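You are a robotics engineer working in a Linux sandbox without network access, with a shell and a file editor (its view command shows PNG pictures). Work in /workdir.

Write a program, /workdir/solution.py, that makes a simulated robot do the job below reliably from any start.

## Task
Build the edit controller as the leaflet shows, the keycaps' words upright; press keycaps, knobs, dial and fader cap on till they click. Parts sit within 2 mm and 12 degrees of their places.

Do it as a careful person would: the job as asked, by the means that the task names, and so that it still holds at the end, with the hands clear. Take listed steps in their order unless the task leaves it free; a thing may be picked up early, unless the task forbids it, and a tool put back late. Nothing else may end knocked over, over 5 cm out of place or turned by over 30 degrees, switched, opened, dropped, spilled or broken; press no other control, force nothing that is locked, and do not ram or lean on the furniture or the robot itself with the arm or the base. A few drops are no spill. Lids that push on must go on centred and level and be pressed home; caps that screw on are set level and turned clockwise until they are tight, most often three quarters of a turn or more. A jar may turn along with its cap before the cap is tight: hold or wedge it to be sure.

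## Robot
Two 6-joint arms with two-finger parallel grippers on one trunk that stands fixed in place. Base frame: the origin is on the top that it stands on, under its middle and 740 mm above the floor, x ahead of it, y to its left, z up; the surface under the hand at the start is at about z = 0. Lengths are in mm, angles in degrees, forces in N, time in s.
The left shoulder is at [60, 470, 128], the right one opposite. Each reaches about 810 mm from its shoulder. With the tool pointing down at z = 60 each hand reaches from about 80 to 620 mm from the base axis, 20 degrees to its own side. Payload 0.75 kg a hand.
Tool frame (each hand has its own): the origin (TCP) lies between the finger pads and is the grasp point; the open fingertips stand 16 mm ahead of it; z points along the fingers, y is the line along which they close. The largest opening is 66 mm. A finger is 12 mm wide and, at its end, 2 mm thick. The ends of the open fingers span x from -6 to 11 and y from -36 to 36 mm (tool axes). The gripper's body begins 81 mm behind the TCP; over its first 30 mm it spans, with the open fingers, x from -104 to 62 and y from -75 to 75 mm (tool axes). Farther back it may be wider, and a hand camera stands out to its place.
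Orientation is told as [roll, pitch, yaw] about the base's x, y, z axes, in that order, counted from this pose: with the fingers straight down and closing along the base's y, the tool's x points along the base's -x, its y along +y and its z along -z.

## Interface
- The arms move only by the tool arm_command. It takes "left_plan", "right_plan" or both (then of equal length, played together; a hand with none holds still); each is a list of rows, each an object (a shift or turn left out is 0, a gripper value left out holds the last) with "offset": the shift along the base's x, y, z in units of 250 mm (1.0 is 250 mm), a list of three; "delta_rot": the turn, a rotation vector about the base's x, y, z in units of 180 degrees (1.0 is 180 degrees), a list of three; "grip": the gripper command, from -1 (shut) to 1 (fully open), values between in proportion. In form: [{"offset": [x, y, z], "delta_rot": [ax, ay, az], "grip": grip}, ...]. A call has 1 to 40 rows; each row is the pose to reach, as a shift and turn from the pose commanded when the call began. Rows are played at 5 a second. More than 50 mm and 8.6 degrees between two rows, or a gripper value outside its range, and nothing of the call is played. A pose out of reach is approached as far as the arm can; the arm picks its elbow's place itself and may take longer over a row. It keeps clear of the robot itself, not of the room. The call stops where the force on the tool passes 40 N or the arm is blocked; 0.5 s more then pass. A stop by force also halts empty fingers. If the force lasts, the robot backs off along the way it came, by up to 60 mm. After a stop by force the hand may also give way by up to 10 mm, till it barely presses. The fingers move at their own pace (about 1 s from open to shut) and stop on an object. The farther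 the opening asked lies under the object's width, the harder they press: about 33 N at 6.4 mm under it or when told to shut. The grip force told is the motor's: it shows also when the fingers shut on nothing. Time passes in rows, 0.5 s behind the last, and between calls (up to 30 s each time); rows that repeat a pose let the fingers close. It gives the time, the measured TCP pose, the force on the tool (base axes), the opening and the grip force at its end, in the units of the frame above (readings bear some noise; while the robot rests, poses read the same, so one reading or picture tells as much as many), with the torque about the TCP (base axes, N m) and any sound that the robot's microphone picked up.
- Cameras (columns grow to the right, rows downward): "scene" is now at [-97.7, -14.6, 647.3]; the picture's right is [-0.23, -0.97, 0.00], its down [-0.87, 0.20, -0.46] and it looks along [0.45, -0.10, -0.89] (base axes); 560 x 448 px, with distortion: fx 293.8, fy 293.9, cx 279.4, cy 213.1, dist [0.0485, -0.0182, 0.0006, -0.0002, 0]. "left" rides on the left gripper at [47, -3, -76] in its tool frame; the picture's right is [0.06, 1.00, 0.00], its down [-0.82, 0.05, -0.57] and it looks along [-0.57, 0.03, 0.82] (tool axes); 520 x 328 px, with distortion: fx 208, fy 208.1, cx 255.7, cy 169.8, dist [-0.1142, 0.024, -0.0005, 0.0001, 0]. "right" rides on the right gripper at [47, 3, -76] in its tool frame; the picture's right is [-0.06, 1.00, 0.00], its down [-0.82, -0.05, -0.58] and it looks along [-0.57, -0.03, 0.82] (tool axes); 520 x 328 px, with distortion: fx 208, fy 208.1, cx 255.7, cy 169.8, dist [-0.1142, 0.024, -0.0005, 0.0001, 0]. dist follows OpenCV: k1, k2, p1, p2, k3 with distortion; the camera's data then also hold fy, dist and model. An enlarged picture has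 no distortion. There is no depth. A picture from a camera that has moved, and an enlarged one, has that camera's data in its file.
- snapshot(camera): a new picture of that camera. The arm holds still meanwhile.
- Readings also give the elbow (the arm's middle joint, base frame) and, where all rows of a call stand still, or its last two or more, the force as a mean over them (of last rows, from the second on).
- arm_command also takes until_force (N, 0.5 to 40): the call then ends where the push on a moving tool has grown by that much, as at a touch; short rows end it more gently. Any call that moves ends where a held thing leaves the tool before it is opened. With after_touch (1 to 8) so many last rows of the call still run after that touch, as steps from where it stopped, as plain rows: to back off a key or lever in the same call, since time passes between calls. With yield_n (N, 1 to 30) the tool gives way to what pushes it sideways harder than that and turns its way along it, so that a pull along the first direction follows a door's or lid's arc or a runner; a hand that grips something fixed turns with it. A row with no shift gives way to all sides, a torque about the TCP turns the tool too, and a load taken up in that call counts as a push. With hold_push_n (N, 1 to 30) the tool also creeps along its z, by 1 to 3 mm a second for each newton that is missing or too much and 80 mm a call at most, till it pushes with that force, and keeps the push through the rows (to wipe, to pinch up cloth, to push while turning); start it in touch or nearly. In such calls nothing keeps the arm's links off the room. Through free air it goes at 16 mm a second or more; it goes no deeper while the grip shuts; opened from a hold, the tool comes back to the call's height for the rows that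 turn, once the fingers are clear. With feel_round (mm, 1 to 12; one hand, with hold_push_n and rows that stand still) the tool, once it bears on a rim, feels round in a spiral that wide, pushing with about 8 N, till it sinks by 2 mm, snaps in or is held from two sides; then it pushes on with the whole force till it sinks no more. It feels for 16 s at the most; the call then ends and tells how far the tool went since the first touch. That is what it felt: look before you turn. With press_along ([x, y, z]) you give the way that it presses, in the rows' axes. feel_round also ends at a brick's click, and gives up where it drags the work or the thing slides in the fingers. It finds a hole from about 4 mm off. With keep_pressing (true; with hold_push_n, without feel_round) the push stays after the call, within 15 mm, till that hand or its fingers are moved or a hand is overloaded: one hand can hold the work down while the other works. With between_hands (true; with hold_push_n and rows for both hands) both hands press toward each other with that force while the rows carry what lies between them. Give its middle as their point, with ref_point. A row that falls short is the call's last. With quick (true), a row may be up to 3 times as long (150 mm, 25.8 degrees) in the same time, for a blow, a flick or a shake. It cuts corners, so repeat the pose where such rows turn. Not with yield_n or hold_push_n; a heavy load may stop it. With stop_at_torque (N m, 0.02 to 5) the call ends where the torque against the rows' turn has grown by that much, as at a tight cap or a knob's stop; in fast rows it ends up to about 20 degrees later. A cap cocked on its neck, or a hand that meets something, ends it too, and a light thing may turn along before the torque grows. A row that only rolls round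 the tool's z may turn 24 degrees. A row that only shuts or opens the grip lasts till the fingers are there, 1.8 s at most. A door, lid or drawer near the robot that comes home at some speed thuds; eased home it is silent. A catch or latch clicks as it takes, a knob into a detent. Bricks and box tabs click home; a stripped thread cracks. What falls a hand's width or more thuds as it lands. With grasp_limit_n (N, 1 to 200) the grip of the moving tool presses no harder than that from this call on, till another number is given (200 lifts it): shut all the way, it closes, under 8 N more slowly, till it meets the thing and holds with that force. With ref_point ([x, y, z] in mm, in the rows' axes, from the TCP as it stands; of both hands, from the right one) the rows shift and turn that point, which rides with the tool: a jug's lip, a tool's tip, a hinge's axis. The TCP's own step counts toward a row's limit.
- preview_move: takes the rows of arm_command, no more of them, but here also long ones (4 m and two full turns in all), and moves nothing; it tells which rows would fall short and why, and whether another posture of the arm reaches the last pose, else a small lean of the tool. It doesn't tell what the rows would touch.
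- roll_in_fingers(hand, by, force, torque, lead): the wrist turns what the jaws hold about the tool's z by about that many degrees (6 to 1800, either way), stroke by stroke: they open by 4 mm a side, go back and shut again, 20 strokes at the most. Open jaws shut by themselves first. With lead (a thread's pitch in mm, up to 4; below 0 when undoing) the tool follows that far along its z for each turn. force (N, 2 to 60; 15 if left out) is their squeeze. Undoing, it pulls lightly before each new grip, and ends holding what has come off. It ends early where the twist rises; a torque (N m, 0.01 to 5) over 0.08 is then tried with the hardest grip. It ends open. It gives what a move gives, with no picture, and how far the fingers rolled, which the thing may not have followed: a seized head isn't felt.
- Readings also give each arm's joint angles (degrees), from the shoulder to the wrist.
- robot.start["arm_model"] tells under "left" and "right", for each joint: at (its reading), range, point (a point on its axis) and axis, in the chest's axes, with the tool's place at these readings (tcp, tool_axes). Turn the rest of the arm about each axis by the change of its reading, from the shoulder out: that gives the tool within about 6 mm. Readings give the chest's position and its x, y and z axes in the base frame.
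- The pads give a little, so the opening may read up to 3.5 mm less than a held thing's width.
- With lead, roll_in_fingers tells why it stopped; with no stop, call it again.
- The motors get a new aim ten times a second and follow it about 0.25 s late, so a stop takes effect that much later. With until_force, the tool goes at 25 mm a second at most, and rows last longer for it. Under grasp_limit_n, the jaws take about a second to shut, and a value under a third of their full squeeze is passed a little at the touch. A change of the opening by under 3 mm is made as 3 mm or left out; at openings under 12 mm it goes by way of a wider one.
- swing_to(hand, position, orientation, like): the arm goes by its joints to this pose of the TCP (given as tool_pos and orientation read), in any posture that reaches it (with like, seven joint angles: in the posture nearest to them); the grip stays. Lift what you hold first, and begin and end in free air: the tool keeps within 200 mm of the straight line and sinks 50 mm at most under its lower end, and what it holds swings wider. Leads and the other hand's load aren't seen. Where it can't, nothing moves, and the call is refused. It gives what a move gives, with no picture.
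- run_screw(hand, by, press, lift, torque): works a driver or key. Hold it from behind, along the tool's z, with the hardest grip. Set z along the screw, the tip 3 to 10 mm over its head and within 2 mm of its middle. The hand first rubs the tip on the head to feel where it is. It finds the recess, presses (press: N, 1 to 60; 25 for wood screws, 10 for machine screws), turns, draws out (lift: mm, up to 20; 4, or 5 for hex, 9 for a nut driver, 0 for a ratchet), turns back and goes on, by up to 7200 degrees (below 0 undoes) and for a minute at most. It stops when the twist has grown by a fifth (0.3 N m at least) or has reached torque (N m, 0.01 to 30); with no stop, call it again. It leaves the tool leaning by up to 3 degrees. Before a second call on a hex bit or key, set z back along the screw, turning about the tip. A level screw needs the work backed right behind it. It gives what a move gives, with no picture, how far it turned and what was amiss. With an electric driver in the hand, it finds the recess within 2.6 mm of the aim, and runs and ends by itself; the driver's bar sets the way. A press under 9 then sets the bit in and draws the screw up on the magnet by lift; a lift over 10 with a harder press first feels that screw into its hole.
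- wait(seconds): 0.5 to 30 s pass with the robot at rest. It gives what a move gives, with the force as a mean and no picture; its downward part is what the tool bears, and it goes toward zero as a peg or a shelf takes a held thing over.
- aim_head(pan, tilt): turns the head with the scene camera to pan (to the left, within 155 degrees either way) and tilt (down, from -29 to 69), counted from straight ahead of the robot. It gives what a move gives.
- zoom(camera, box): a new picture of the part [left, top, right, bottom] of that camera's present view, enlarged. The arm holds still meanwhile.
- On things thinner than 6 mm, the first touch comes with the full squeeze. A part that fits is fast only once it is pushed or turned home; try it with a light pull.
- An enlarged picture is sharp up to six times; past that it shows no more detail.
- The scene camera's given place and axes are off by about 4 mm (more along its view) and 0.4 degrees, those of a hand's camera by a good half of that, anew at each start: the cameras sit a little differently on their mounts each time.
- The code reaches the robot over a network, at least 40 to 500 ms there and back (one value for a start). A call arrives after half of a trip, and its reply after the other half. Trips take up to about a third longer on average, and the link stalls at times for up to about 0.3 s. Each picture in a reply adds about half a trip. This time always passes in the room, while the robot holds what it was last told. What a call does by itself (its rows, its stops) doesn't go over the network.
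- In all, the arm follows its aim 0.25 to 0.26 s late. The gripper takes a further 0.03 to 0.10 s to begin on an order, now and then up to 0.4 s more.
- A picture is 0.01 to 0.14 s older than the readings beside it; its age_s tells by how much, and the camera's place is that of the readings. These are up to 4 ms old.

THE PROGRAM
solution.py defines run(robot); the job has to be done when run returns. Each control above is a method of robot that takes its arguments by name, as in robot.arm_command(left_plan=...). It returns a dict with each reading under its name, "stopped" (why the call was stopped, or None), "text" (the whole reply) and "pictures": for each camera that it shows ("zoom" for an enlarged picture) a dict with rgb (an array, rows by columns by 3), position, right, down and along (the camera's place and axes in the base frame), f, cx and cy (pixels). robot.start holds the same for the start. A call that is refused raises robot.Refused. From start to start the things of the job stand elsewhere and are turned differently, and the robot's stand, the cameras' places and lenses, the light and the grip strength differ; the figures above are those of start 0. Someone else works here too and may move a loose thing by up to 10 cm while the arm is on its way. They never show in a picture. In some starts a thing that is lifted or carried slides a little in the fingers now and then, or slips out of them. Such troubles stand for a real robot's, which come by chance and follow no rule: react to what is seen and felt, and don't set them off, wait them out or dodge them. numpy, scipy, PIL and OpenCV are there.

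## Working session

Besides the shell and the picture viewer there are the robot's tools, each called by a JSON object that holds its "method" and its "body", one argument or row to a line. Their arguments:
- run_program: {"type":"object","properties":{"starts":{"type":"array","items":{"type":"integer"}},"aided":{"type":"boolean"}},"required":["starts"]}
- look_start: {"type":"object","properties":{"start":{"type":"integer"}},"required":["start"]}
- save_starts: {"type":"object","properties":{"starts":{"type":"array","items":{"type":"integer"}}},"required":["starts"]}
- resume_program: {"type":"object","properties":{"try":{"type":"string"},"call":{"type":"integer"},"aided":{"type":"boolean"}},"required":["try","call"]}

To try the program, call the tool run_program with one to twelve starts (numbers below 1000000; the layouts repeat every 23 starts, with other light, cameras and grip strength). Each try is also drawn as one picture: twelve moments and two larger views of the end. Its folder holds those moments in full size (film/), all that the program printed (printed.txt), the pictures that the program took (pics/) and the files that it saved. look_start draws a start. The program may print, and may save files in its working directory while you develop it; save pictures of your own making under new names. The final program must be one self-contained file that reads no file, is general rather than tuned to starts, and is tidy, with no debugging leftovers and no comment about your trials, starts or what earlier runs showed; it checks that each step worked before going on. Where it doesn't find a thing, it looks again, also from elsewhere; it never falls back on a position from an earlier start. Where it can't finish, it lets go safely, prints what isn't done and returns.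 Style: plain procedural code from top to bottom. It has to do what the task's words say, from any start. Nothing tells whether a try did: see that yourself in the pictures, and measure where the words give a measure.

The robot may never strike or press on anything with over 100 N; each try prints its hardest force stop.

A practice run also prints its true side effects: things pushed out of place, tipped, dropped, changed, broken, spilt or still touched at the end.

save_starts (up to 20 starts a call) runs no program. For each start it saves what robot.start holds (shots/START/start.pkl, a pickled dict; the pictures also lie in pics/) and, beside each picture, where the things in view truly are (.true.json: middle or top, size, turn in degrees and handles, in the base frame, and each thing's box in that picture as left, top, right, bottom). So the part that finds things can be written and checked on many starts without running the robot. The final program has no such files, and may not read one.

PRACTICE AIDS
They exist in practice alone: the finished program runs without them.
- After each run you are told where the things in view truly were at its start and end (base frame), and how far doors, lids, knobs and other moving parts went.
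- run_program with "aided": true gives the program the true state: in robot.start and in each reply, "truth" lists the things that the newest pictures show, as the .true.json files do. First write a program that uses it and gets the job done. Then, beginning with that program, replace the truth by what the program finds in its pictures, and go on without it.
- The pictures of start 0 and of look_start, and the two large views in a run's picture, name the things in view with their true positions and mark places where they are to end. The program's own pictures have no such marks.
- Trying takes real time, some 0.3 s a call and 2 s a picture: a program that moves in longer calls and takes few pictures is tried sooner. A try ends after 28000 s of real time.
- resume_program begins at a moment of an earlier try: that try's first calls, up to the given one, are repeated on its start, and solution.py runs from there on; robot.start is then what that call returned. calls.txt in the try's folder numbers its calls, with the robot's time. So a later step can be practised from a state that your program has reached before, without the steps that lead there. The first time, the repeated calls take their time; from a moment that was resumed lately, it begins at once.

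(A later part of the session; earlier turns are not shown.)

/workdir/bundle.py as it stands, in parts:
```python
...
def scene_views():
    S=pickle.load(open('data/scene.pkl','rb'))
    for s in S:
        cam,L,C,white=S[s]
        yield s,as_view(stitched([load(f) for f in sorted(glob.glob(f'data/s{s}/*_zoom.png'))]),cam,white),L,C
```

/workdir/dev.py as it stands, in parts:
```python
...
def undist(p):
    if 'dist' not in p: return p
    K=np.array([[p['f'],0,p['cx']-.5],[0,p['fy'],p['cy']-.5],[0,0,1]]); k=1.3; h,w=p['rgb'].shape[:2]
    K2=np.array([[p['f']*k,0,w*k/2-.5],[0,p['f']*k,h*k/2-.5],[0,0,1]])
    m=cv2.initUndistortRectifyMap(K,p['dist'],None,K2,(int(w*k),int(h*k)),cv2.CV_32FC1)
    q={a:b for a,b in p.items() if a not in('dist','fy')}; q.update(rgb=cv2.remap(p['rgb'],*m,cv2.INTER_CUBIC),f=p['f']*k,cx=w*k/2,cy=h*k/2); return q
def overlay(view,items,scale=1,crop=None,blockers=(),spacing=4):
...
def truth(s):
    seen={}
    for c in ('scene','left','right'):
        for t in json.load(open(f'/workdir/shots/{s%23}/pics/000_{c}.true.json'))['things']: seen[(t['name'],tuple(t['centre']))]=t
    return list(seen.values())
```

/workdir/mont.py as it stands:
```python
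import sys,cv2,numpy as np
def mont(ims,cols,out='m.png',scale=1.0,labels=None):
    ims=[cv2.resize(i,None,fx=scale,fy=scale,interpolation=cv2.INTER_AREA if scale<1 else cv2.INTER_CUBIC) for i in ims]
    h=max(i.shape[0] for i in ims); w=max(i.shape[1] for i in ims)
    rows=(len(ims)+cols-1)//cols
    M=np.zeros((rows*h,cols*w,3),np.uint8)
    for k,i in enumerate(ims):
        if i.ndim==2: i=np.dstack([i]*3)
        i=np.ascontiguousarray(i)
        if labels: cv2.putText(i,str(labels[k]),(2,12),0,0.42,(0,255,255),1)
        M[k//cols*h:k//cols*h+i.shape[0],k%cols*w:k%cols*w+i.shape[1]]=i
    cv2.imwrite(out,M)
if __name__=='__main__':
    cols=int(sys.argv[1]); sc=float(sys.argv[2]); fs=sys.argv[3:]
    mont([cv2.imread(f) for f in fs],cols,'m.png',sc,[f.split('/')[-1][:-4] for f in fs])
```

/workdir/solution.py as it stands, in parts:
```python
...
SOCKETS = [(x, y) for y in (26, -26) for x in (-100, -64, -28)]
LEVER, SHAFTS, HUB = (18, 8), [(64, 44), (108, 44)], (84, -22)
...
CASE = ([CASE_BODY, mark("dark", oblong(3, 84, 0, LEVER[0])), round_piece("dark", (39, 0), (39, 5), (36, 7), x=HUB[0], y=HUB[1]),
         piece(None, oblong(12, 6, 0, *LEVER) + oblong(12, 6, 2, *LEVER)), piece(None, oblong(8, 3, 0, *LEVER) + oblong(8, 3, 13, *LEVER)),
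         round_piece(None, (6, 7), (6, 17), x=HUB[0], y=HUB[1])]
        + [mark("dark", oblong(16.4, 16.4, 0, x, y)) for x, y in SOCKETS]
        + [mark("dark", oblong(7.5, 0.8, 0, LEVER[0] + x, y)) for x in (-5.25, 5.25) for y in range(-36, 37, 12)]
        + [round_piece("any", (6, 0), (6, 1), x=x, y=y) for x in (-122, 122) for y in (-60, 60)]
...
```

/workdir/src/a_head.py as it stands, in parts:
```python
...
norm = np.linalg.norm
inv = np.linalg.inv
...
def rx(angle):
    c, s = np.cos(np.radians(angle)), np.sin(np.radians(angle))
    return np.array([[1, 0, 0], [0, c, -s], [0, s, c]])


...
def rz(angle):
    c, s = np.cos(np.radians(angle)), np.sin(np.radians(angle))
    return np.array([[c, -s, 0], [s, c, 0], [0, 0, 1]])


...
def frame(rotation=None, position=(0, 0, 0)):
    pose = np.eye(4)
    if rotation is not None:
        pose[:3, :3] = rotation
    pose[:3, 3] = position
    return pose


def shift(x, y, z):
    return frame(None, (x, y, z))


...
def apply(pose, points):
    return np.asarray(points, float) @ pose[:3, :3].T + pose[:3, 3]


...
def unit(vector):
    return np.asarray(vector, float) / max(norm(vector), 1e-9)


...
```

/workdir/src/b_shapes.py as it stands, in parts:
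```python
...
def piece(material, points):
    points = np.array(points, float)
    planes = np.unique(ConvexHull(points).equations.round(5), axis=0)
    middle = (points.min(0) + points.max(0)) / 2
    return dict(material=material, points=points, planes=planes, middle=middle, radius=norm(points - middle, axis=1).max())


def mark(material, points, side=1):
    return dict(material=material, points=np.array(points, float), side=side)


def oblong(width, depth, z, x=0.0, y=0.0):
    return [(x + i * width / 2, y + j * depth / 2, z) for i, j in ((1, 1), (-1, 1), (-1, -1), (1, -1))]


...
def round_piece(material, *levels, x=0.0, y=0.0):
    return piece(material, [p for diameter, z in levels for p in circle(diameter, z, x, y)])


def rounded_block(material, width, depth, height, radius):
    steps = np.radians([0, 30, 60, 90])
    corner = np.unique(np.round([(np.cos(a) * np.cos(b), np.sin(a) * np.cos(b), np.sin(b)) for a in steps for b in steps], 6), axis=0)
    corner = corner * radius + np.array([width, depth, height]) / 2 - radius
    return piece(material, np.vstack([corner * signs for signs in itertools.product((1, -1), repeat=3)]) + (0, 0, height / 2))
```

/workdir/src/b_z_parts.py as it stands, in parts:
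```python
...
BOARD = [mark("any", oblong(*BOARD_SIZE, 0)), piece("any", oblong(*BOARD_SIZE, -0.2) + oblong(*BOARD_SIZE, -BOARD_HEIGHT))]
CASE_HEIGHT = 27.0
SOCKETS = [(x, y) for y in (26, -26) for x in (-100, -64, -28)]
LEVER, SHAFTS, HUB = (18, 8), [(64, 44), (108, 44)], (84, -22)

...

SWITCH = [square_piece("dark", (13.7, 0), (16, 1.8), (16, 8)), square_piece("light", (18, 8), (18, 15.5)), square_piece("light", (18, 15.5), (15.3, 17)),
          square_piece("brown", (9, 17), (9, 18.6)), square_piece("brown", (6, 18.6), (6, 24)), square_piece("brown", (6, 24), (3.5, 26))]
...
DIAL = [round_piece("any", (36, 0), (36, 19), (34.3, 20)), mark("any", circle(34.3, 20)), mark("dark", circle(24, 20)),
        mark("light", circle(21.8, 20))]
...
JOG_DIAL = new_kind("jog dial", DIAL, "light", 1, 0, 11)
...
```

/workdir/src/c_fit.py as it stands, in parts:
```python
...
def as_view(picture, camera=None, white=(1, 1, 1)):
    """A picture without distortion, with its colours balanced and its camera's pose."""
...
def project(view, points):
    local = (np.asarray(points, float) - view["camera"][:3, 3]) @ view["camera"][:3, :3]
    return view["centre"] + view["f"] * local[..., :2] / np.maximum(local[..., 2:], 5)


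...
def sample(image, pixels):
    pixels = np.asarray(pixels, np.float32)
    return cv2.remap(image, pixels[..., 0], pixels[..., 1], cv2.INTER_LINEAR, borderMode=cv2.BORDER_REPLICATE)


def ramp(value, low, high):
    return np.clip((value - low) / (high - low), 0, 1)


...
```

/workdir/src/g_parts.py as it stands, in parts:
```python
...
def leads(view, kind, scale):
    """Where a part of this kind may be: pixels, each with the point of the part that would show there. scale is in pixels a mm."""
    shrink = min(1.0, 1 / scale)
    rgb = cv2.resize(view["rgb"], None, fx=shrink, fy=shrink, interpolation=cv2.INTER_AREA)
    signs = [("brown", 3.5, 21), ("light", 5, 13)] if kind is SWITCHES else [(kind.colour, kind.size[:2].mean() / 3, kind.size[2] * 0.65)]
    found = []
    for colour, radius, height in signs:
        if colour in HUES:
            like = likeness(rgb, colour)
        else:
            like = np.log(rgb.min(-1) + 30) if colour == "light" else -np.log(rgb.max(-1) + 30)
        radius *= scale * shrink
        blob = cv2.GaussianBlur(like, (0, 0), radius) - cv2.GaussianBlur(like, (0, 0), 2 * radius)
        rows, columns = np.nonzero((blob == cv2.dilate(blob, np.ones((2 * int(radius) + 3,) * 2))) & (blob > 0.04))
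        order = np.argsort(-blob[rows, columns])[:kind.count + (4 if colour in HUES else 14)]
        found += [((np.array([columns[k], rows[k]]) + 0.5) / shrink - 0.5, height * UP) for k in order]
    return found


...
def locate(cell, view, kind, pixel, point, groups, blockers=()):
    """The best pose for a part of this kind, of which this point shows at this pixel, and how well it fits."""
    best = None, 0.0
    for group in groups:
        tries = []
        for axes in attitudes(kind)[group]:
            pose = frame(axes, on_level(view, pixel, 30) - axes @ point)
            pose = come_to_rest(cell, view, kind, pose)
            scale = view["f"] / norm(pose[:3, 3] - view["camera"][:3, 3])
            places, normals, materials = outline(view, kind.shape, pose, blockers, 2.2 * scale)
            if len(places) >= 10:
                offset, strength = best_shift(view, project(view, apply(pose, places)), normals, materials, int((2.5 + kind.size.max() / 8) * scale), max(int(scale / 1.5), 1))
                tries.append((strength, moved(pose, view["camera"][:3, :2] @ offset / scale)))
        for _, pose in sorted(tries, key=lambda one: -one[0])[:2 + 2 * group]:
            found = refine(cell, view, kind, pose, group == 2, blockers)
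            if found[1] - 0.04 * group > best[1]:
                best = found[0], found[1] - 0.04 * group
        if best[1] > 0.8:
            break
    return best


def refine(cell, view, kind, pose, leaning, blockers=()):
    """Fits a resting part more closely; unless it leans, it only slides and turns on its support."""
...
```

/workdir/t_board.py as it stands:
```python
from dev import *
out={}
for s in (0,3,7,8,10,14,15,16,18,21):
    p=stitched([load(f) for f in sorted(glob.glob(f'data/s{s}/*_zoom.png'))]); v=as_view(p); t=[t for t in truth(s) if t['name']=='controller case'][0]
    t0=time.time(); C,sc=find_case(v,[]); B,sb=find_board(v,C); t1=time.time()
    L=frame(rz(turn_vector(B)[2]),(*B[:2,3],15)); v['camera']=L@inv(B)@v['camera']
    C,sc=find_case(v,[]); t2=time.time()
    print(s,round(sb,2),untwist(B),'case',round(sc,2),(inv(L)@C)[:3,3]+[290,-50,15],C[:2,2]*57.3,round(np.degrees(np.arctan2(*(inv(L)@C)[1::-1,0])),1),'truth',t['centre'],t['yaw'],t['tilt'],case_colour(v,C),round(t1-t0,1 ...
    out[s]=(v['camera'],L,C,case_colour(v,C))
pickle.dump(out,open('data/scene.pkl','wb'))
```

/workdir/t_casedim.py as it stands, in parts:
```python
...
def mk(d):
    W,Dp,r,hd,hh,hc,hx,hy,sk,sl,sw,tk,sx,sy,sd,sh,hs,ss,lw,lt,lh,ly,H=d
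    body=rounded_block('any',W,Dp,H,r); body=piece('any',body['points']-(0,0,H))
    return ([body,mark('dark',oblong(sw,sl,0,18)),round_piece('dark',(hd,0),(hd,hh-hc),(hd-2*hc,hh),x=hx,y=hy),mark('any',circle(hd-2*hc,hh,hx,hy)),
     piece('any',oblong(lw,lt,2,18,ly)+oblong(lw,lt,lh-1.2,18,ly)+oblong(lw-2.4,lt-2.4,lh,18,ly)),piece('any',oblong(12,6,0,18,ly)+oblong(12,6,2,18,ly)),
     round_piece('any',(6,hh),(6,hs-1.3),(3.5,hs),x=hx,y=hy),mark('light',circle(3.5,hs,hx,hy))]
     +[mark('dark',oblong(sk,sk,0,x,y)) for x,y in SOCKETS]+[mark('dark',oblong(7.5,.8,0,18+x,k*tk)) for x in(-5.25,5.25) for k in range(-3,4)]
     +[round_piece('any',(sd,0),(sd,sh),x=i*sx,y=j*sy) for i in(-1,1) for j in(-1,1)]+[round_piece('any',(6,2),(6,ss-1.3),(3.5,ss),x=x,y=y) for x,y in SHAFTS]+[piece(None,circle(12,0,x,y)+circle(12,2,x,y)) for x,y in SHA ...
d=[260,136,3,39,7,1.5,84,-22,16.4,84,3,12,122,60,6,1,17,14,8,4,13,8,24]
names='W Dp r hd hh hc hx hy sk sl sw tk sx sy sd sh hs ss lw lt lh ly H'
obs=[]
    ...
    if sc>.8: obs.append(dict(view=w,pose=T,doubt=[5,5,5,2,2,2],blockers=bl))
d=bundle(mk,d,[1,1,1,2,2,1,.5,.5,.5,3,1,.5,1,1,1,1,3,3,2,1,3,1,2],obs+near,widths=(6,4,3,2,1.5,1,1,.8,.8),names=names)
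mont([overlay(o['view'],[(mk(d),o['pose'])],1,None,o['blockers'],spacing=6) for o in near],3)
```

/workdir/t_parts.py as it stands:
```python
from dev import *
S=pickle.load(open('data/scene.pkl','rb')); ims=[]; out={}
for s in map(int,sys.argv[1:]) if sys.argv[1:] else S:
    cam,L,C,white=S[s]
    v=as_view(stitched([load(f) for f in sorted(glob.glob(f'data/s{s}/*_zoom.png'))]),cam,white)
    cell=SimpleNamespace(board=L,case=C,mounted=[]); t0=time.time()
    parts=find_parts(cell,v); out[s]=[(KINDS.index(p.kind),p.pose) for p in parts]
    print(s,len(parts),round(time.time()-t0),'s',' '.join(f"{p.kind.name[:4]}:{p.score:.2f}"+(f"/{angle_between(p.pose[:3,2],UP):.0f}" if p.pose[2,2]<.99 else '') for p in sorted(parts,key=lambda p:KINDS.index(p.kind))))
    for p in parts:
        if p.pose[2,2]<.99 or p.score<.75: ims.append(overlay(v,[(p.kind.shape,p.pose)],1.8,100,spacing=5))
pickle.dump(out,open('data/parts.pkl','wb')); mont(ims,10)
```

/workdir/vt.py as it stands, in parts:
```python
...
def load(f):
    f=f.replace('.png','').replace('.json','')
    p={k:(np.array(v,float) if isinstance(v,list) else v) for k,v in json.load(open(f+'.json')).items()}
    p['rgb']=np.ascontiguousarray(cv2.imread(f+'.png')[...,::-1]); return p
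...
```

View /workdir/m.png

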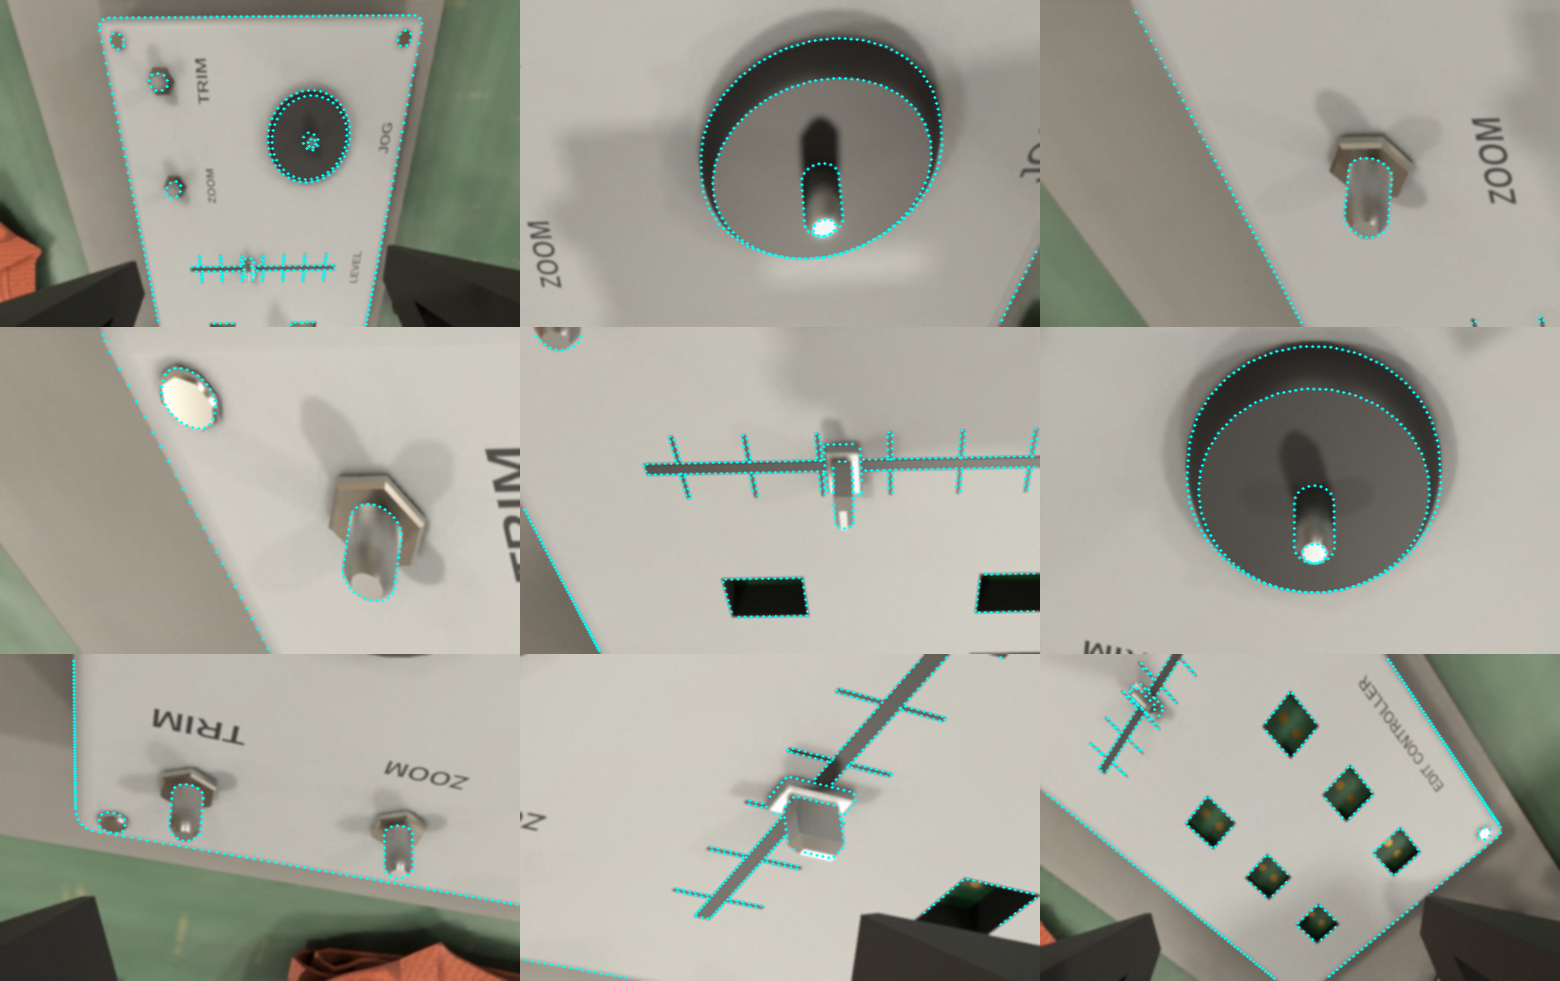

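```bash
cd /workdir && python3 - <<'E'
s=open('t_casedim.py').read()
s=s.replace("lh,ly,H=d","lh,ly,H,x1,x2,y1,lx,v1,u1,u2=d\n    SHAFTS=[(x1,y1),(x2,y1)];SOCKETS=[(x,y) for y in(v1,-v1) for x in(u1,(u1+u2)/2,u2)]").replace("oblong(sw,sl,0,18)","oblong(sw,sl,0,lx)").replace(",18,ly)",",lx,ly)").replace("0,18+x","0,lx+x")
s=s.replace("d=[260,136,3,39,7,1.5,84,-22,16.4,84,3,12,122,60,6,1,17,14,8,4,13,8,24]","d=[260,136,3.9,38.4,5.5,1.8,86,-22,16.3,84,3.1,12,122,60,5.2,1.4,16,12,8,3,11,8,24,64,108,44,18,26,-100,-28]").replace("lh ly H'","lh ly H x1 x2 y1 lx v1 u1 u2'").replace("3,1,2],obs","3,1,2,2,2,2,2,1,.05,1],obs")
s=s.replace("HUB","HUB").replace("obs=[]\n","obs=[];CASE=mk(d)\n")
s=s.replace("widths=(6,4,3,2,1.5,1,1,.8,.8)","widths=(4,3,2,1.5,1.5,1,1,1,1,.8,.8,.8)")
open('t_casedim.py','w').write(s)
E
python3 t_casedim.py
```

```text
60
005 0.7829481859256895
009 0.7931529388703429
017 0.7558037951701294
023 0.8848599743709212
005 0.94 007 0.93 010 0.92 012 0.89 015 0.92 017 0.9 020 0.93 022 0.79 031 0.88 050 0.87 054 0.81 057 0.0 066 0.84 079 0.5 086 0.0 097 0.79 W=260.89(0.09) Dp=136.22(0.06) r=3.96(0.05) hd=38.58(0.03) hh=5.41(0.03) hc=1.86(0.01) hx=85.67(0.04) hy=-22.11(0.02) sk=16.28(0.01) sl=84.51(0.11) sw=3.19(0.01) tk=12.05(0.01) sx=122.54(0.04) sy=60.21(0.03) sd=5.20(0.03) sh=1.39(0.06) hs=15.40(0.04) ss=11.80(0.03) lw=8.14(0.06) lt=3.02(0.04) lh=10.13(0.05) ly=8.04(0.02) H=24.39(0.25) x1=64.50(0.04) x2=108.52(0.04) y1=44.14(0.03) lx=18.19(0.03) v1=26.12(0.01) u1=-100.31(0.03) u2=-28.06(0.03) | scores [0.7  0.85 0.88 0.9  0.95] 80
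```

```bash
cd /workdir && python3 - <<'E'
s=open('src/b_z_parts.py').read()
a=s.index('LEVER, SHAFTS, HUB'); b=s.index('SWITCH = [')
s=s[:a]+'''LEVER, SHAFTS, HUB = (18, 8), [(64, 44), (108, 44)], (85.1, -22)

CASE = ([piece("any", rounded_block("any", 260, 136, 24.2, 3.9)["points"] - (0, 0, 24.2)), mark("dark", oblong(3.15, 84, 0, LEVER[0])),
         round_piece("dark", (38.4, 0), (38.4, 3.7), (34.8, 5.5), x=HUB[0], y=HUB[1]), round_piece(None, (6, 5.5), (6, 15.6), x=HUB[0], y=HUB[1]),
         piece(None, oblong(12, 6, 0, *LEVER) + oblong(12, 6, 2, *LEVER)), piece(None, oblong(8, 3, 0, *LEVER) + oblong(8, 3, 10.5, *LEVER))]
        + [mark("dark", oblong(16.25, 16.25, 0, x, y)) for x, y in SOCKETS]
        + [mark("dark", oblong(7.5, 0.8, 0, LEVER[0] + x, y)) for x in (-5.25, 5.25) for y in range(-36, 37, 12)]
        + [round_piece("any", (5.2, 0), (5.2, 1.4), x=x, y=y) for x in (-122, 122) for y in (-60, 60)]
        + [round_piece("any", (6, 2), (6, 10.6), (3.5, 11.9), x=x, y=y) for x, y in SHAFTS]
        + [round_piece(None, (12, 0), (12, 2), x=x, y=y) for x, y in SHAFTS])

'''+s[b:]
open('src/b_z_parts.py','w').write(s)
E
python3 t_board.py 2>&1 | cut -c1-170; python3 - <<'E'
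from dev import *
for s in range(23):
    print(s,' | '.join(f"{t['name'].split()[-1][:4]} {t['centre'][0]:.0f},{t['centre'][1]:.0f},{t['centre'][2]:.0f} t{t['tilt']}"+(f" y{t['yaw']:.0f}" if 'case' in t['name'] else '') for t in truth(s) if t['tilt']>1 or 'case' in t['name'] or t['foot_top_z'][0] not in (15.0,)))
E
```

```text
0 0.85 [297.22 -52.6   12.5    0.1   -0.13   0.  ] case 0.95 [274.88 -50.11  43.17] [ 0.02 -0.04] -90.0 truth [275.0, -50.0, 37.0] -90.0 0 [1.05 1.01 0.94] 1.5 0.9
3 0.84 [291.21 -42.83  17.3    0.39   0.22   0.25] case 0.94 [231.58 -68.95  42.96] [-0.27  0.06] 96.8 truth [232.0, -69.0, 37.0] 97.0 0 [0.98 1.02 1.  ] 1.5 1.0
7 0.87 [232.86  -2.68  21.93  -0.22   0.22   0.07] case 0.94 [275.06 -49.78  42.8 ] [-0.17 -0.01] -90.0 truth [225.0, 0.0, 37.0] -90.0 0 [1.08 1.   0.92] 1.5 0.9
8 0.88 [298.53 -51.56   9.62   0.04   0.13   0.29] case 0.95 [249.1  -66.79  42.28] [-0.15 -0.02] -90.3 truth [249.0, -67.0, 37.0] -90.0 0 [1.01 1.02 0.97] 1.5 1.0
10 0.86 [293.34 -45.32  19.13   0.32   0.06  -0.11] case 0.94 [274.95 -49.92  43.09] [ 0.   -0.09] -89.9 truth [275.0, -50.0, 37.0] -90.0 0 [1.04 1.02 0.94] 1.5 1.0
14 0.83 [284.04 -45.41  21.31  -0.04   0.41  -0.28] case 0.93 [177.62 -57.73  37.66] [-9.99 -0.15] -92.7 truth [179.0, -58.0, 32.0] -93.0 9 [1.01 1.01 0.99] 1.7 1.1
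15 0.85 [286.69 -56.15  13.3   -0.31   0.29   0.03] case 0.95 [218.88 -64.66  40.98] [-2.09  0.07] -149.9 truth [219.0, -65.0, 35.0] -150.0 2 [1.06 1.02 0.92] 1.5 1.0
16 0.81 [288.65 -53.33   9.29  -0.05   0.29  -0.  ] case 0.94 [274.97 -50.05  42.95] [-0.05 -0.03] -89.9 truth [275.0, -50.0, 37.0] -90.0 0 [1.03 1.   0.97] 1.6 1.0
18 0.85 [294.46 -50.4   21.97  -0.06  -0.15   0.12] case 0.9 [199.73 -56.45  40.6 ] [-5.14  0.29] -131.7 truth [200.0, -57.0, 34.0] -132.0 5 [1.03 1.01 0.95] 1.6 1.0
21 0.82 [286.63 -48.3   10.61  -0.14   0.4    0.11] case 0.96 [265.28  18.95  41.52] [-1.14  0.02] -179.4 truth [266.0, 19.0, 35.0] -179.0 1 [1.05 1.01 0.95] 1.5 1.0
0 case 275,-50,37 t0 y-90 | swit 150,149,9 t90 | keyc 168,-359,12 t90 | keyc 182,-284,17 t43 | knob 170,-26,11 t90
1 case 275,-50,37 t0 y-90 | keyc 171,-210,12 t90
2 case 275,-50,37 t0 y-90 | swit 167,86,9 t90 | keyc 173,-357,12 t90
3 case 232,-69,37 t0 y97 | swit 148,126,9 t90 | keyc 170,-270,12 t90
4 case 219,-38,37 t0 y126 | swit 131,154,9 t90
5 case 275,-50,37 t0 y-90 | swit 150,199,9 t90 | swit 159,62,9 t90
6 case 269,-62,37 t0 y-74 | swit 161,256,9 t90
7 case 225,0,37 t0 y-90 | swit 92,243,9 t90 | keyc 119,-235,12 t90
8 case 249,-67,37 t0 y-90 | keyc 171,-348,12 t90
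9 case 228,-61,37 t0 y46 | swit 149,222,9 t90
10 case 275,-50,37 t0 y-90 | swit 153,60,9 t90 | swit 148,202,9 t90 | keyc 169,-221,7 t180 | keyc 159,-261,7 t180
11 case 225,0,37 t0 y-90 | swit 123,71,13 t0 | swit 97,278,9 t90
12 case 275,-50,37 t0 y-90 | swit 155,174,9 t90 | swit 158,-46,9 t90
13 case 275,-50,37 t0 y-90 | swit 163,108,9 t90
14 case 179,-58,32 t9 y-93 | swit 150,133,9 t90
15 case 219,-65,35 t2 y-150 | swit 121,89,9 t90 | swit 147,186,9 t90 | keyc 174,-376,12 t90
16 case 275,-50,37 t0 y-90 | knob 169,176,10 t90
17 case 244,-32,37 t0 y147 | swit 156,196,9 t90
18 case 200,-57,34 t5 y-132 | swit 166,120,9 t90 | keyc 169,-353,12 t90
19 case 237,-41,37 t0 y137 | swit 153,197,9 t90
20 case 228,-56,37 t0 y138 | swit 141,147,9 t90
21 case 266,19,35 t1 y-179 | swit 175,239,13 t0 | keyc 172,-221,12 t90 | keyc 165,-157,12 t90
22 case 275,-50,37 t0 y-90 | swit 170,-93,9 t90 | swit 151,150,9 t90 | keyc 171,-201,12 t90 | keyc 162,-294,7 t180
```

```bash
cd /workdir && python3 t_parts.py
```

```text
0 17 18 s swit:0.89 swit:0.89 swit:0.83 swit:0.79 swit:0.78 swit:0.73/90 IN k:0.91 MARK:0.99 OUT :0.99 BACK:0.90/90 STOP:0.98 PLAY:0.90/38 fade:0.98 knob:0.87 knob:0.88/90 shut:0.84 jog :0.57/81
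3 17 18 s swit:0.88 swit:0.84 swit:0.83 swit:0.74/90 swit:0.74 swit:0.71 IN k:0.83 MARK:0.94/90 OUT :0.99 BACK:0.97 STOP:0.93 PLAY:0.97 fade:0.97 knob:0.88 knob:0.87 shut:0.85 jog :0.67/84
7 17 8 s swit:0.90 swit:0.89 swit:0.89 swit:0.82 swit:0.81 swit:0.74/90 IN k:0.87 MARK:0.98 OUT :0.98 BACK:0.99 STOP:0.97 PLAY:0.94/90 fade:0.96 knob:0.87 knob:0.84 shut:0.82 jog :0.81
8 17 22 s swit:0.87 swit:0.82 swit:0.80 swit:0.77 swit:0.76 swit:0.68 IN k:0.81 MARK:0.99 OUT :0.99 BACK:0.92/90 STOP:0.99 PLAY:0.89 fade:0.94 knob:0.89 knob:0.88 shut:0.84 jog :0.89
10 17 40 s swit:0.89 swit:0.83 swit:0.80 swit:0.80 swit:0.71/90 swit:0.65/90 IN k:0.90 MARK:0.98 OUT :0.99 BACK:0.98 STOP:0.93 PLAY:0.91 fade:0.95 knob:0.90 knob:0.85 shut:0.84 jog :0.55/80
14 17 17 s swit:0.87 swit:0.84 swit:0.82 swit:0.82 swit:0.75 swit:0.73/90 IN k:0.90 MARK:0.98 OUT :0.98 BACK:0.99 STOP:0.93 PLAY:0.98 fade:0.91 knob:0.87 knob:0.87 shut:0.84 jog :0.66/84
15 17 25 s swit:0.88 swit:0.85 swit:0.83 swit:0.80 swit:0.77/90 swit:0.60/90 IN k:0.86 MARK:0.96 OUT :0.99 BACK:0.79/90 STOP:0.98 PLAY:0.93 fade:0.88 knob:0.92 knob:0.89 shut:0.85 jog :0.89
16 17 13 s swit:0.91 swit:0.89 swit:0.88 swit:0.88 swit:0.85 swit:0.82 IN k:0.86 MARK:0.97 OUT :0.99 BACK:0.98 STOP:0.98 PLAY:0.96 fade:0.85 knob:0.89 knob:0.75/90 shut:0.84 jog :0.63/84
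18 16 36 s swit:0.90 swit:0.86 swit:0.82 swit:0.79 swit:0.74 swit:0.57/90 IN k:0.85 MARK:0.93 OUT :0.99 BACK:0.92/90 STOP:0.95 PLAY:0.95 fade:0.92 knob:0.89 knob:0.80 shut:0.84
21 17 6 s swit:0.91 swit:0.90 swit:0.90 swit:0.86 swit:0.86 swit:0.81 IN k:0.92 MARK:0.95/90 OUT :0.97 BACK:0.94/90 STOP:0.98 PLAY:0.99 fade:0.98 knob:0.88 knob:0.88 shut:0.84 jog :0.89
```

```bash
cd /workdir && sed -i 's/^CASE_HEIGHT = 27.0/CASE_HEIGHT = 27.5/' src/b_z_parts.py && cat > t_dial.py <<'E'
from bundle import *
ims=[]
for s,v,L,C in scene_views():
    t=[t for t in truth(s) if t['name']=='jog dial'][0]; T=L@inv(shift(*((240,0,15) if s==7 else (290,-50,15))))@shift(*t['centre'][:2],15)
    cell=SimpleNamespace(board=L,case=C,mounted=[]); scale=v['f']/norm(L[:3,3]-v['camera'][:3,3])
    ld=leads(v,JOG_DIAL,scale); px=project(v,apply(T,(0,0,20))); d=[norm(p-px) for p,_ in ld]; k=int(np.argmin(d))
    P,sc=locate(cell,v,JOG_DIAL,*ld[k],(0,))
    print(s,k,round(d[k]/scale,1),'locate',round(sc,2),(P[:3,3]-T[:3,3]),'direct',round(refine(cell,v,JOG_DIAL,T,False)[1],2))
    ims.append(overlay(v,[(DIAL,P)],2,130,spacing=7))
mont(ims,5)
E
python3 t_dial.py
```

```text
0 1 5.0 locate 0.22 [ 6.41 -4.69 -0.12] direct 0.88
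3 9 5.3 locate 0.22 [ 4.9  -4.34 -0.07] direct 0.89
7 4 4.7 locate 0.81 [ 1.1  -0.85 -0.1 ] direct 0.81
8 0 3.9 locate 0.89 [ 1.23 -1.03 -0.31] direct 0.89
10 12 6.6 locate 0.19 [ 15.24 -10.57   0.01] direct 0.85
14 1 4.7 locate 0.24 [ 5.93 -5.1  -0.07] direct 0.9
15 2 4.5 locate 0.89 [ 1.23 -1.03 -0.26] direct 0.89
16 1 4.8 locate 0.23 [ 5.63 -5.88 -0.23] direct 0.9
18 6 5.2 locate 0.23 [ 6.06 -5.38 -0.11] direct 0.87
21 1 4.5 locate 0.89 [ 1.07 -1.12 -0.33] direct 0.9
```

View /workdir/m.png

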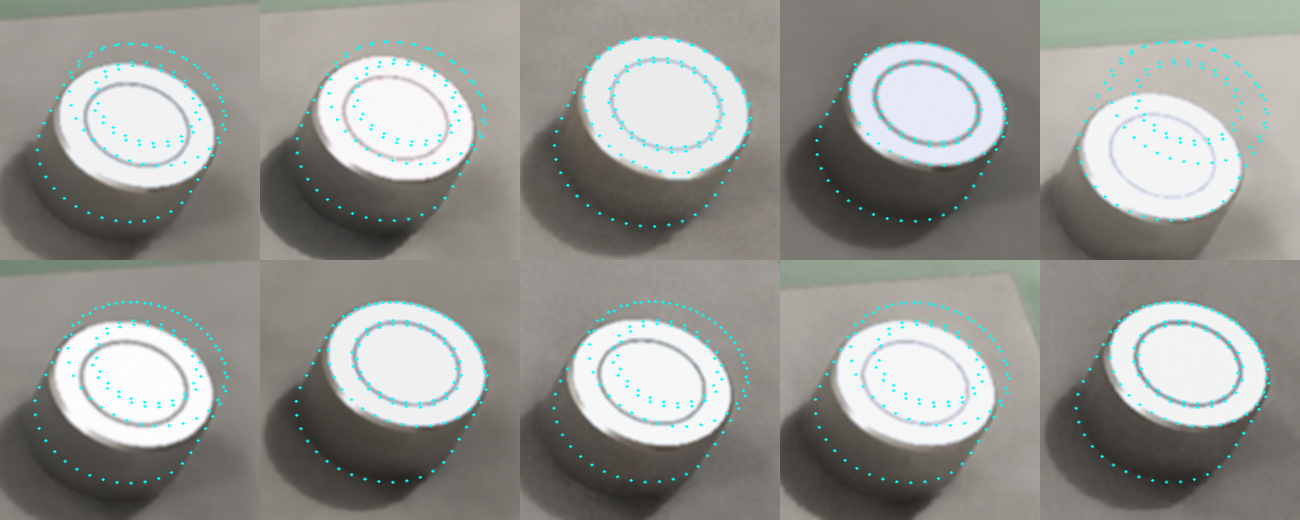

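```bash
cd /workdir && python3 - <<'E'
s=open('src/g_parts.py').read()
s=s.replace('''    signs = [("brown", 3.5, 21), ("light", 5, 13)] if kind is SWITCHES else [(kind.colour, kind.size[:2].mean() / 3, kind.size[2] * 0.65)]
''','''    signs = [(kind.colour, kind.size[:2].mean() / 3, kind.size[2] * (1 if kind is JOG_DIAL else 0.65))]
    if kind is SWITCHES:
        signs = [("brown", 3.5, 21), ("light", 5, 13)]
''').replace("int((2.5 + kind.size.max() / 8) * scale)","int(kind.size.max() / 4 * scale)")
open('src/g_parts.py','w').write(s)
E
python3 t_parts.py | cut -c1-260 && cat > t_face.py <<'E'
from bundle import *
P=pickle.load(open('data/parts.pkl','rb')); ims=[]
g=np.stack(np.meshgrid(np.linspace(-12,12,97),np.linspace(12,-12,97),[0]),-1)[:,:,0]
rows={}
for s,v,L,C in scene_views():
    for k,p in P[s]:
        kind=KINDS[k]
        if kind in (SWITCHES,SHUTTLE_RING,JOG_DIAL): continue
        eye=apply(inv(p),v['camera'][:3,3]); z=kind.size[2] if eye[2]>0 else 0
        im=sample(v['rgb'],project(v,apply(p,g+[0,0,z]))).astype(np.uint8)[...,::-1].copy()
        cv2.putText(im,f"{s} {abs(unit(eye)[2]):.2f}",(0,10),0,.35,(255,255,0)); rows.setdefault(s,[]).append((k,im))
for s in rows: ims+=[i for k,i in sorted(rows[s],key=lambda r:r[0])]
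mont(ims,18)
E
python3 t_face.py
```

```text
0 17 11 s swit:0.89 swit:0.89 swit:0.83 swit:0.79 swit:0.78 swit:0.73 IN k:0.91 MARK:0.99 OUT :0.99 BACK:0.90/90 STOP:0.98 PLAY:0.90/38 fade:0.98 knob:0.87 knob:0.88/90 shut:0.84 jog :0.88
3 17 10 s swit:0.88 swit:0.84 swit:0.83 swit:0.74/90 swit:0.74 swit:0.71 IN k:0.83 MARK:0.94/90 OUT :0.99 BACK:0.97 STOP:0.93 PLAY:0.97 fade:0.97 knob:0.88 knob:0.87 shut:0.85 jog :0.88
7 17 10 s swit:0.90 swit:0.89 swit:0.89 swit:0.82 swit:0.81 swit:0.74/90 IN k:0.87 MARK:0.98 OUT :0.98 BACK:0.99 STOP:0.97 PLAY:0.94/90 fade:0.96 knob:0.87 knob:0.84 shut:0.82 jog :0.81
8 17 10 s swit:0.87 swit:0.82 swit:0.80 swit:0.77 swit:0.76 swit:0.71 IN k:0.81 MARK:0.99 OUT :0.99 BACK:0.92/90 STOP:0.99 PLAY:0.89 fade:0.94 knob:0.89 knob:0.88 shut:0.84 jog :0.88
10 17 37 s swit:0.89 swit:0.83 swit:0.80 swit:0.80 swit:0.71/90 swit:0.65/90 IN k:0.90 MARK:0.98 OUT :0.99 BACK:0.98 STOP:0.93 PLAY:0.91 fade:0.95 knob:0.90 knob:0.85 shut:0.84 jog :0.86
14 17 10 s swit:0.87 swit:0.84 swit:0.82 swit:0.82 swit:0.75 swit:0.73/90 IN k:0.90 MARK:0.98 OUT :0.98 BACK:0.99 STOP:0.93 PLAY:0.98 fade:0.91 knob:0.87 knob:0.87 shut:0.84 jog :0.90
15 17 29 s swit:0.88 swit:0.85 swit:0.83 swit:0.80 swit:0.77/90 swit:0.60/90 IN k:0.86 MARK:0.96 OUT :0.99 BACK:0.79/90 STOP:0.98 PLAY:0.93 fade:0.88 knob:0.92 knob:0.89 shut:0.85 jog :0.89
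16 17 6 s swit:0.91 swit:0.89 swit:0.88 swit:0.88 swit:0.85 swit:0.82 IN k:0.86 MARK:0.97 OUT :0.99 BACK:0.98 STOP:0.98 PLAY:0.96 fade:0.85 knob:0.89 knob:0.75/90 shut:0.84 jog :0.90
18 17 32 s swit:0.90 swit:0.86 swit:0.82 swit:0.79 swit:0.74 swit:0.57/90 IN k:0.85 MARK:0.93 OUT :0.99 BACK:0.91/90 STOP:0.95 PLAY:0.95 fade:0.92 knob:0.89 knob:0.80 shut:0.84 jog :0.87
21 17 7 s swit:0.91 swit:0.90 swit:0.90 swit:0.86 swit:0.86 swit:0.81 IN k:0.92 MARK:0.95/90 OUT :0.97 BACK:0.94/90 STOP:0.98 PLAY:0.99 fade:0.98 knob:0.88 knob:0.88 shut:0.84 jog :0.89
```

View /workdir/m.png

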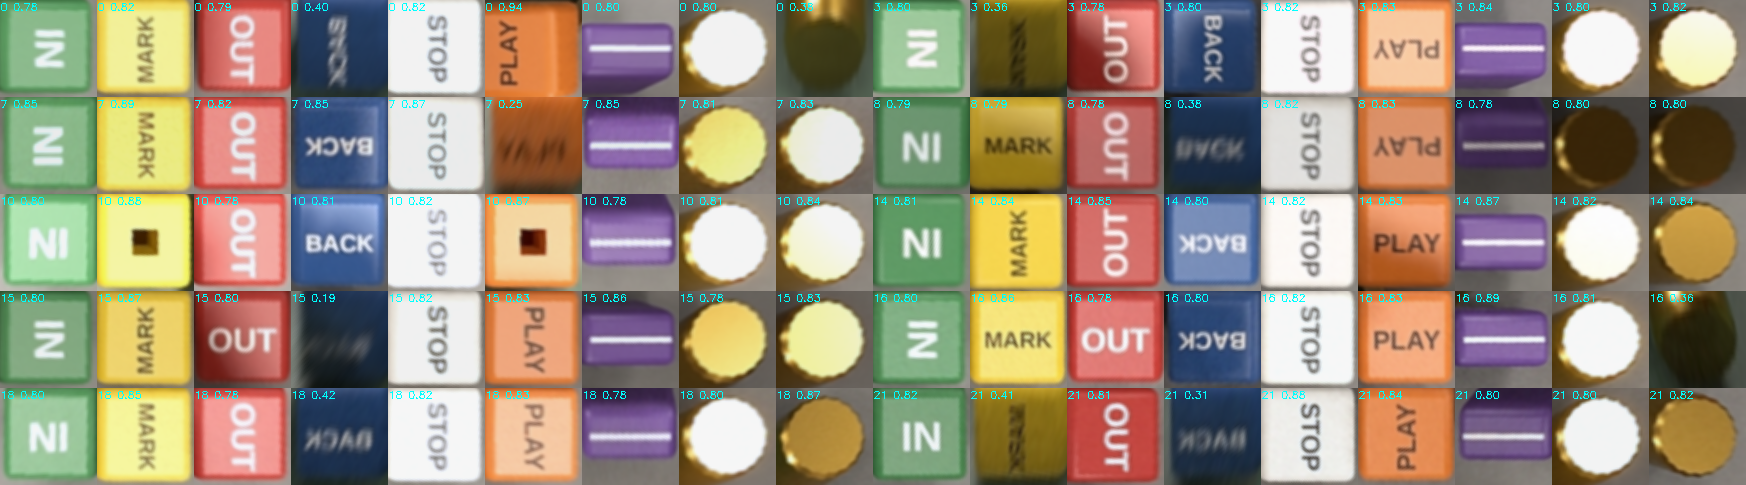

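```bash
cd /workdir && cat > src/h_faces.py <<'E'


# ---------------------------------------------------------------- telling top from bottom, and reading the words

def face_drawing(kind, top):
    """What a part's top or underside shows, brighter or darker than the rest, at four pixels a mm."""
    drawing = np.zeros((60, 80) if kind is FADER_CAP else (80, 80), np.float32)
    y, x = (np.indices(drawing.shape) - (np.array(drawing.shape)[:, None, None] - 1) / 2) / 4
    if not top:
        drawing[np.hypot(x, y) < 3.2 if not kind.sides else (np.abs(x) < 3.3) & (np.abs(y) < (3.3 if kind.word else 1.7))] = -1
    elif kind is FADER_CAP:
        drawing[np.abs(y) < 0.8] = 1
    elif kind.word:
        ink = cv2.putText(np.zeros((200, 600), np.uint8), kind.word, (30, 150), cv2.FONT_HERSHEY_SIMPLEX, 5, 255, 20)
        left, up, width, height = cv2.boundingRect(ink)
        across, high = {2: (40, 26), 3: (68, 24), 4: (68, 18)}[len(kind.word)]
        ink = cv2.resize(ink[up:up + height, left:left + width], (across, high), interpolation=cv2.INTER_AREA) / 255
        drawing[40 - high // 2:40 + high // 2, 40 - across // 2:40 + across // 2] = ink if kind.colour in ("green", "red", "blue") else -ink
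    return drawing if kind.word else drawing[drawing.shape[0] // 2 - 20:drawing.shape[0] // 2 + 20, 12:68]


def face_match(view, kind, pose):
    """How well the face that is turned to the camera matches its drawing, and how squarely it is seen."""
    eye = apply(inv(pose), view["camera"][:3, 3]) - kind.middle
    top = eye[2] > 0
    drawing = face_drawing(kind, top)
    rows, columns = (np.indices(np.add(drawing.shape, 12)) - (np.array(drawing.shape)[:, None, None] + 11) / 2) / 4
    points = np.stack([columns, rows * (-1 if top else 1), np.full(rows.shape, kind.size[2] * top)], -1)
    patch = np.log(sample(view["rgb"], project(view, apply(pose, points))).mean(-1) + 10)
    patch, drawing = [cv2.GaussianBlur(one, (0, 0), 1.3) - cv2.GaussianBlur(one, (0, 0), 12) for one in (patch, drawing)]
    squareness = abs(unit(eye - np.sign(eye[2]) * kind.middle)[2]) * (abs(eye[2]) > kind.middle[2])
    if not drawing.any():
        return None, squareness
    contrast = cv2.matchTemplate(patch, drawing, cv2.TM_CCOEFF).max() / (drawing ** 2).sum()
    return cv2.matchTemplate(patch, drawing, cv2.TM_CCOEFF_NORMED).max() * ramp(contrast, 0.03, 0.15), squareness


def read_faces(view, kind, pose):
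    """Turns a pose, which fits a part's outline, so that it fits its marks too. Also tells whether that is certain."""
    if kind in (SWITCHES, SHUTTLE_RING, JOG_DIAL):
        return pose, True
    centre = shift(*kind.middle)
    options = [pose @ centre @ frame(rx(flip) @ rz(spin)) @ inv(centre) for flip in (0, 180) for spin in ((0, 90, 180, 270) if kind.word else (0,))]
    matches, squareness = zip(*[face_match(view, kind, option) for option in options])
    matches = np.array([0.5 if match is None else match for match in matches])
    best = matches.argmax()
    rivals = matches[np.abs(matches - matches[best]) > 1e-3]
    return options[best], bool(squareness[0] > 0.45 and matches[best] > 0.45 and matches[best] - rivals.max(initial=0) > 0.08), matches
E
cat > t_face.py <<'E'
from bundle import *
P=pickle.load(open('data/parts.pkl','rb')); ims=[]
g=np.stack(np.meshgrid(np.linspace(-12,12,97),np.linspace(12,-12,97),[0]),-1)[:,:,0]
rows={}
for s,v,L,C in scene_views():
    for k,p in P[s]:
        kind=KINDS[k]
        if kind in (SWITCHES,SHUTTLE_RING,JOG_DIAL): continue
        p,ok,m=read_faces(v,kind,p); m=np.unique(m.round(2))[::-1]
        eye=apply(inv(p),v['camera'][:3,3]); z=kind.size[2] if eye[2]>0 else 0
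        im=sample(v['rgb'],project(v,apply(p,g+[0,0,z]))).astype(np.uint8)[...,::-1].copy()
        cv2.putText(im,f"{'T' if z else 'B'}{int(ok)} {m[0]:.2f} {m[min(1,len(m)-1)]:.2f}",(0,10),0,.35,(255,0,255)); rows.setdefault(s,[]).append((k,im))
for s in rows: ims+=[i for k,i in sorted(rows[s],key=lambda r:r[0])]
mont(ims,18)
E
python3 t_face.py
```

```text
(no output)
```

View /workdir/m.png

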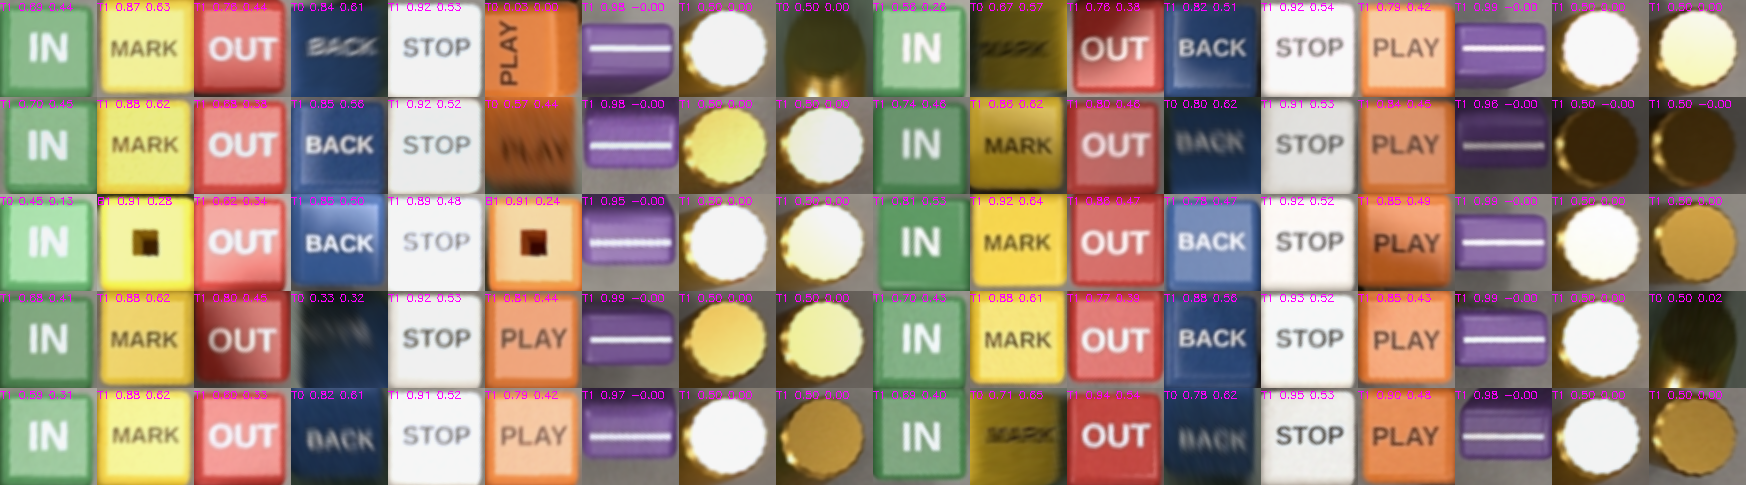

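```bash
cd /workdir && python3 - <<'E'
from dev import *
ims=[]
for s in (0,7,11,22,14,3):
    p=undist(load(f'shots/{s}/pics/000_scene')); v=as_view(p); im=p['rgb'][...,::-1].copy(); im=cv2.resize(im,None,fx=1.6,fy=1.6)
    for x in (340,390,440,490):
        a=project(v,[(x,-500,0),(x,0,0)])*1.6; cv2.line(im,*[tuple(map(int,q)) for q in a],(0,0,255),1)
    ims.append(im[:420,380:1050])
mont(ims,3,scale=.9)
E
```

```text
(no output)
```

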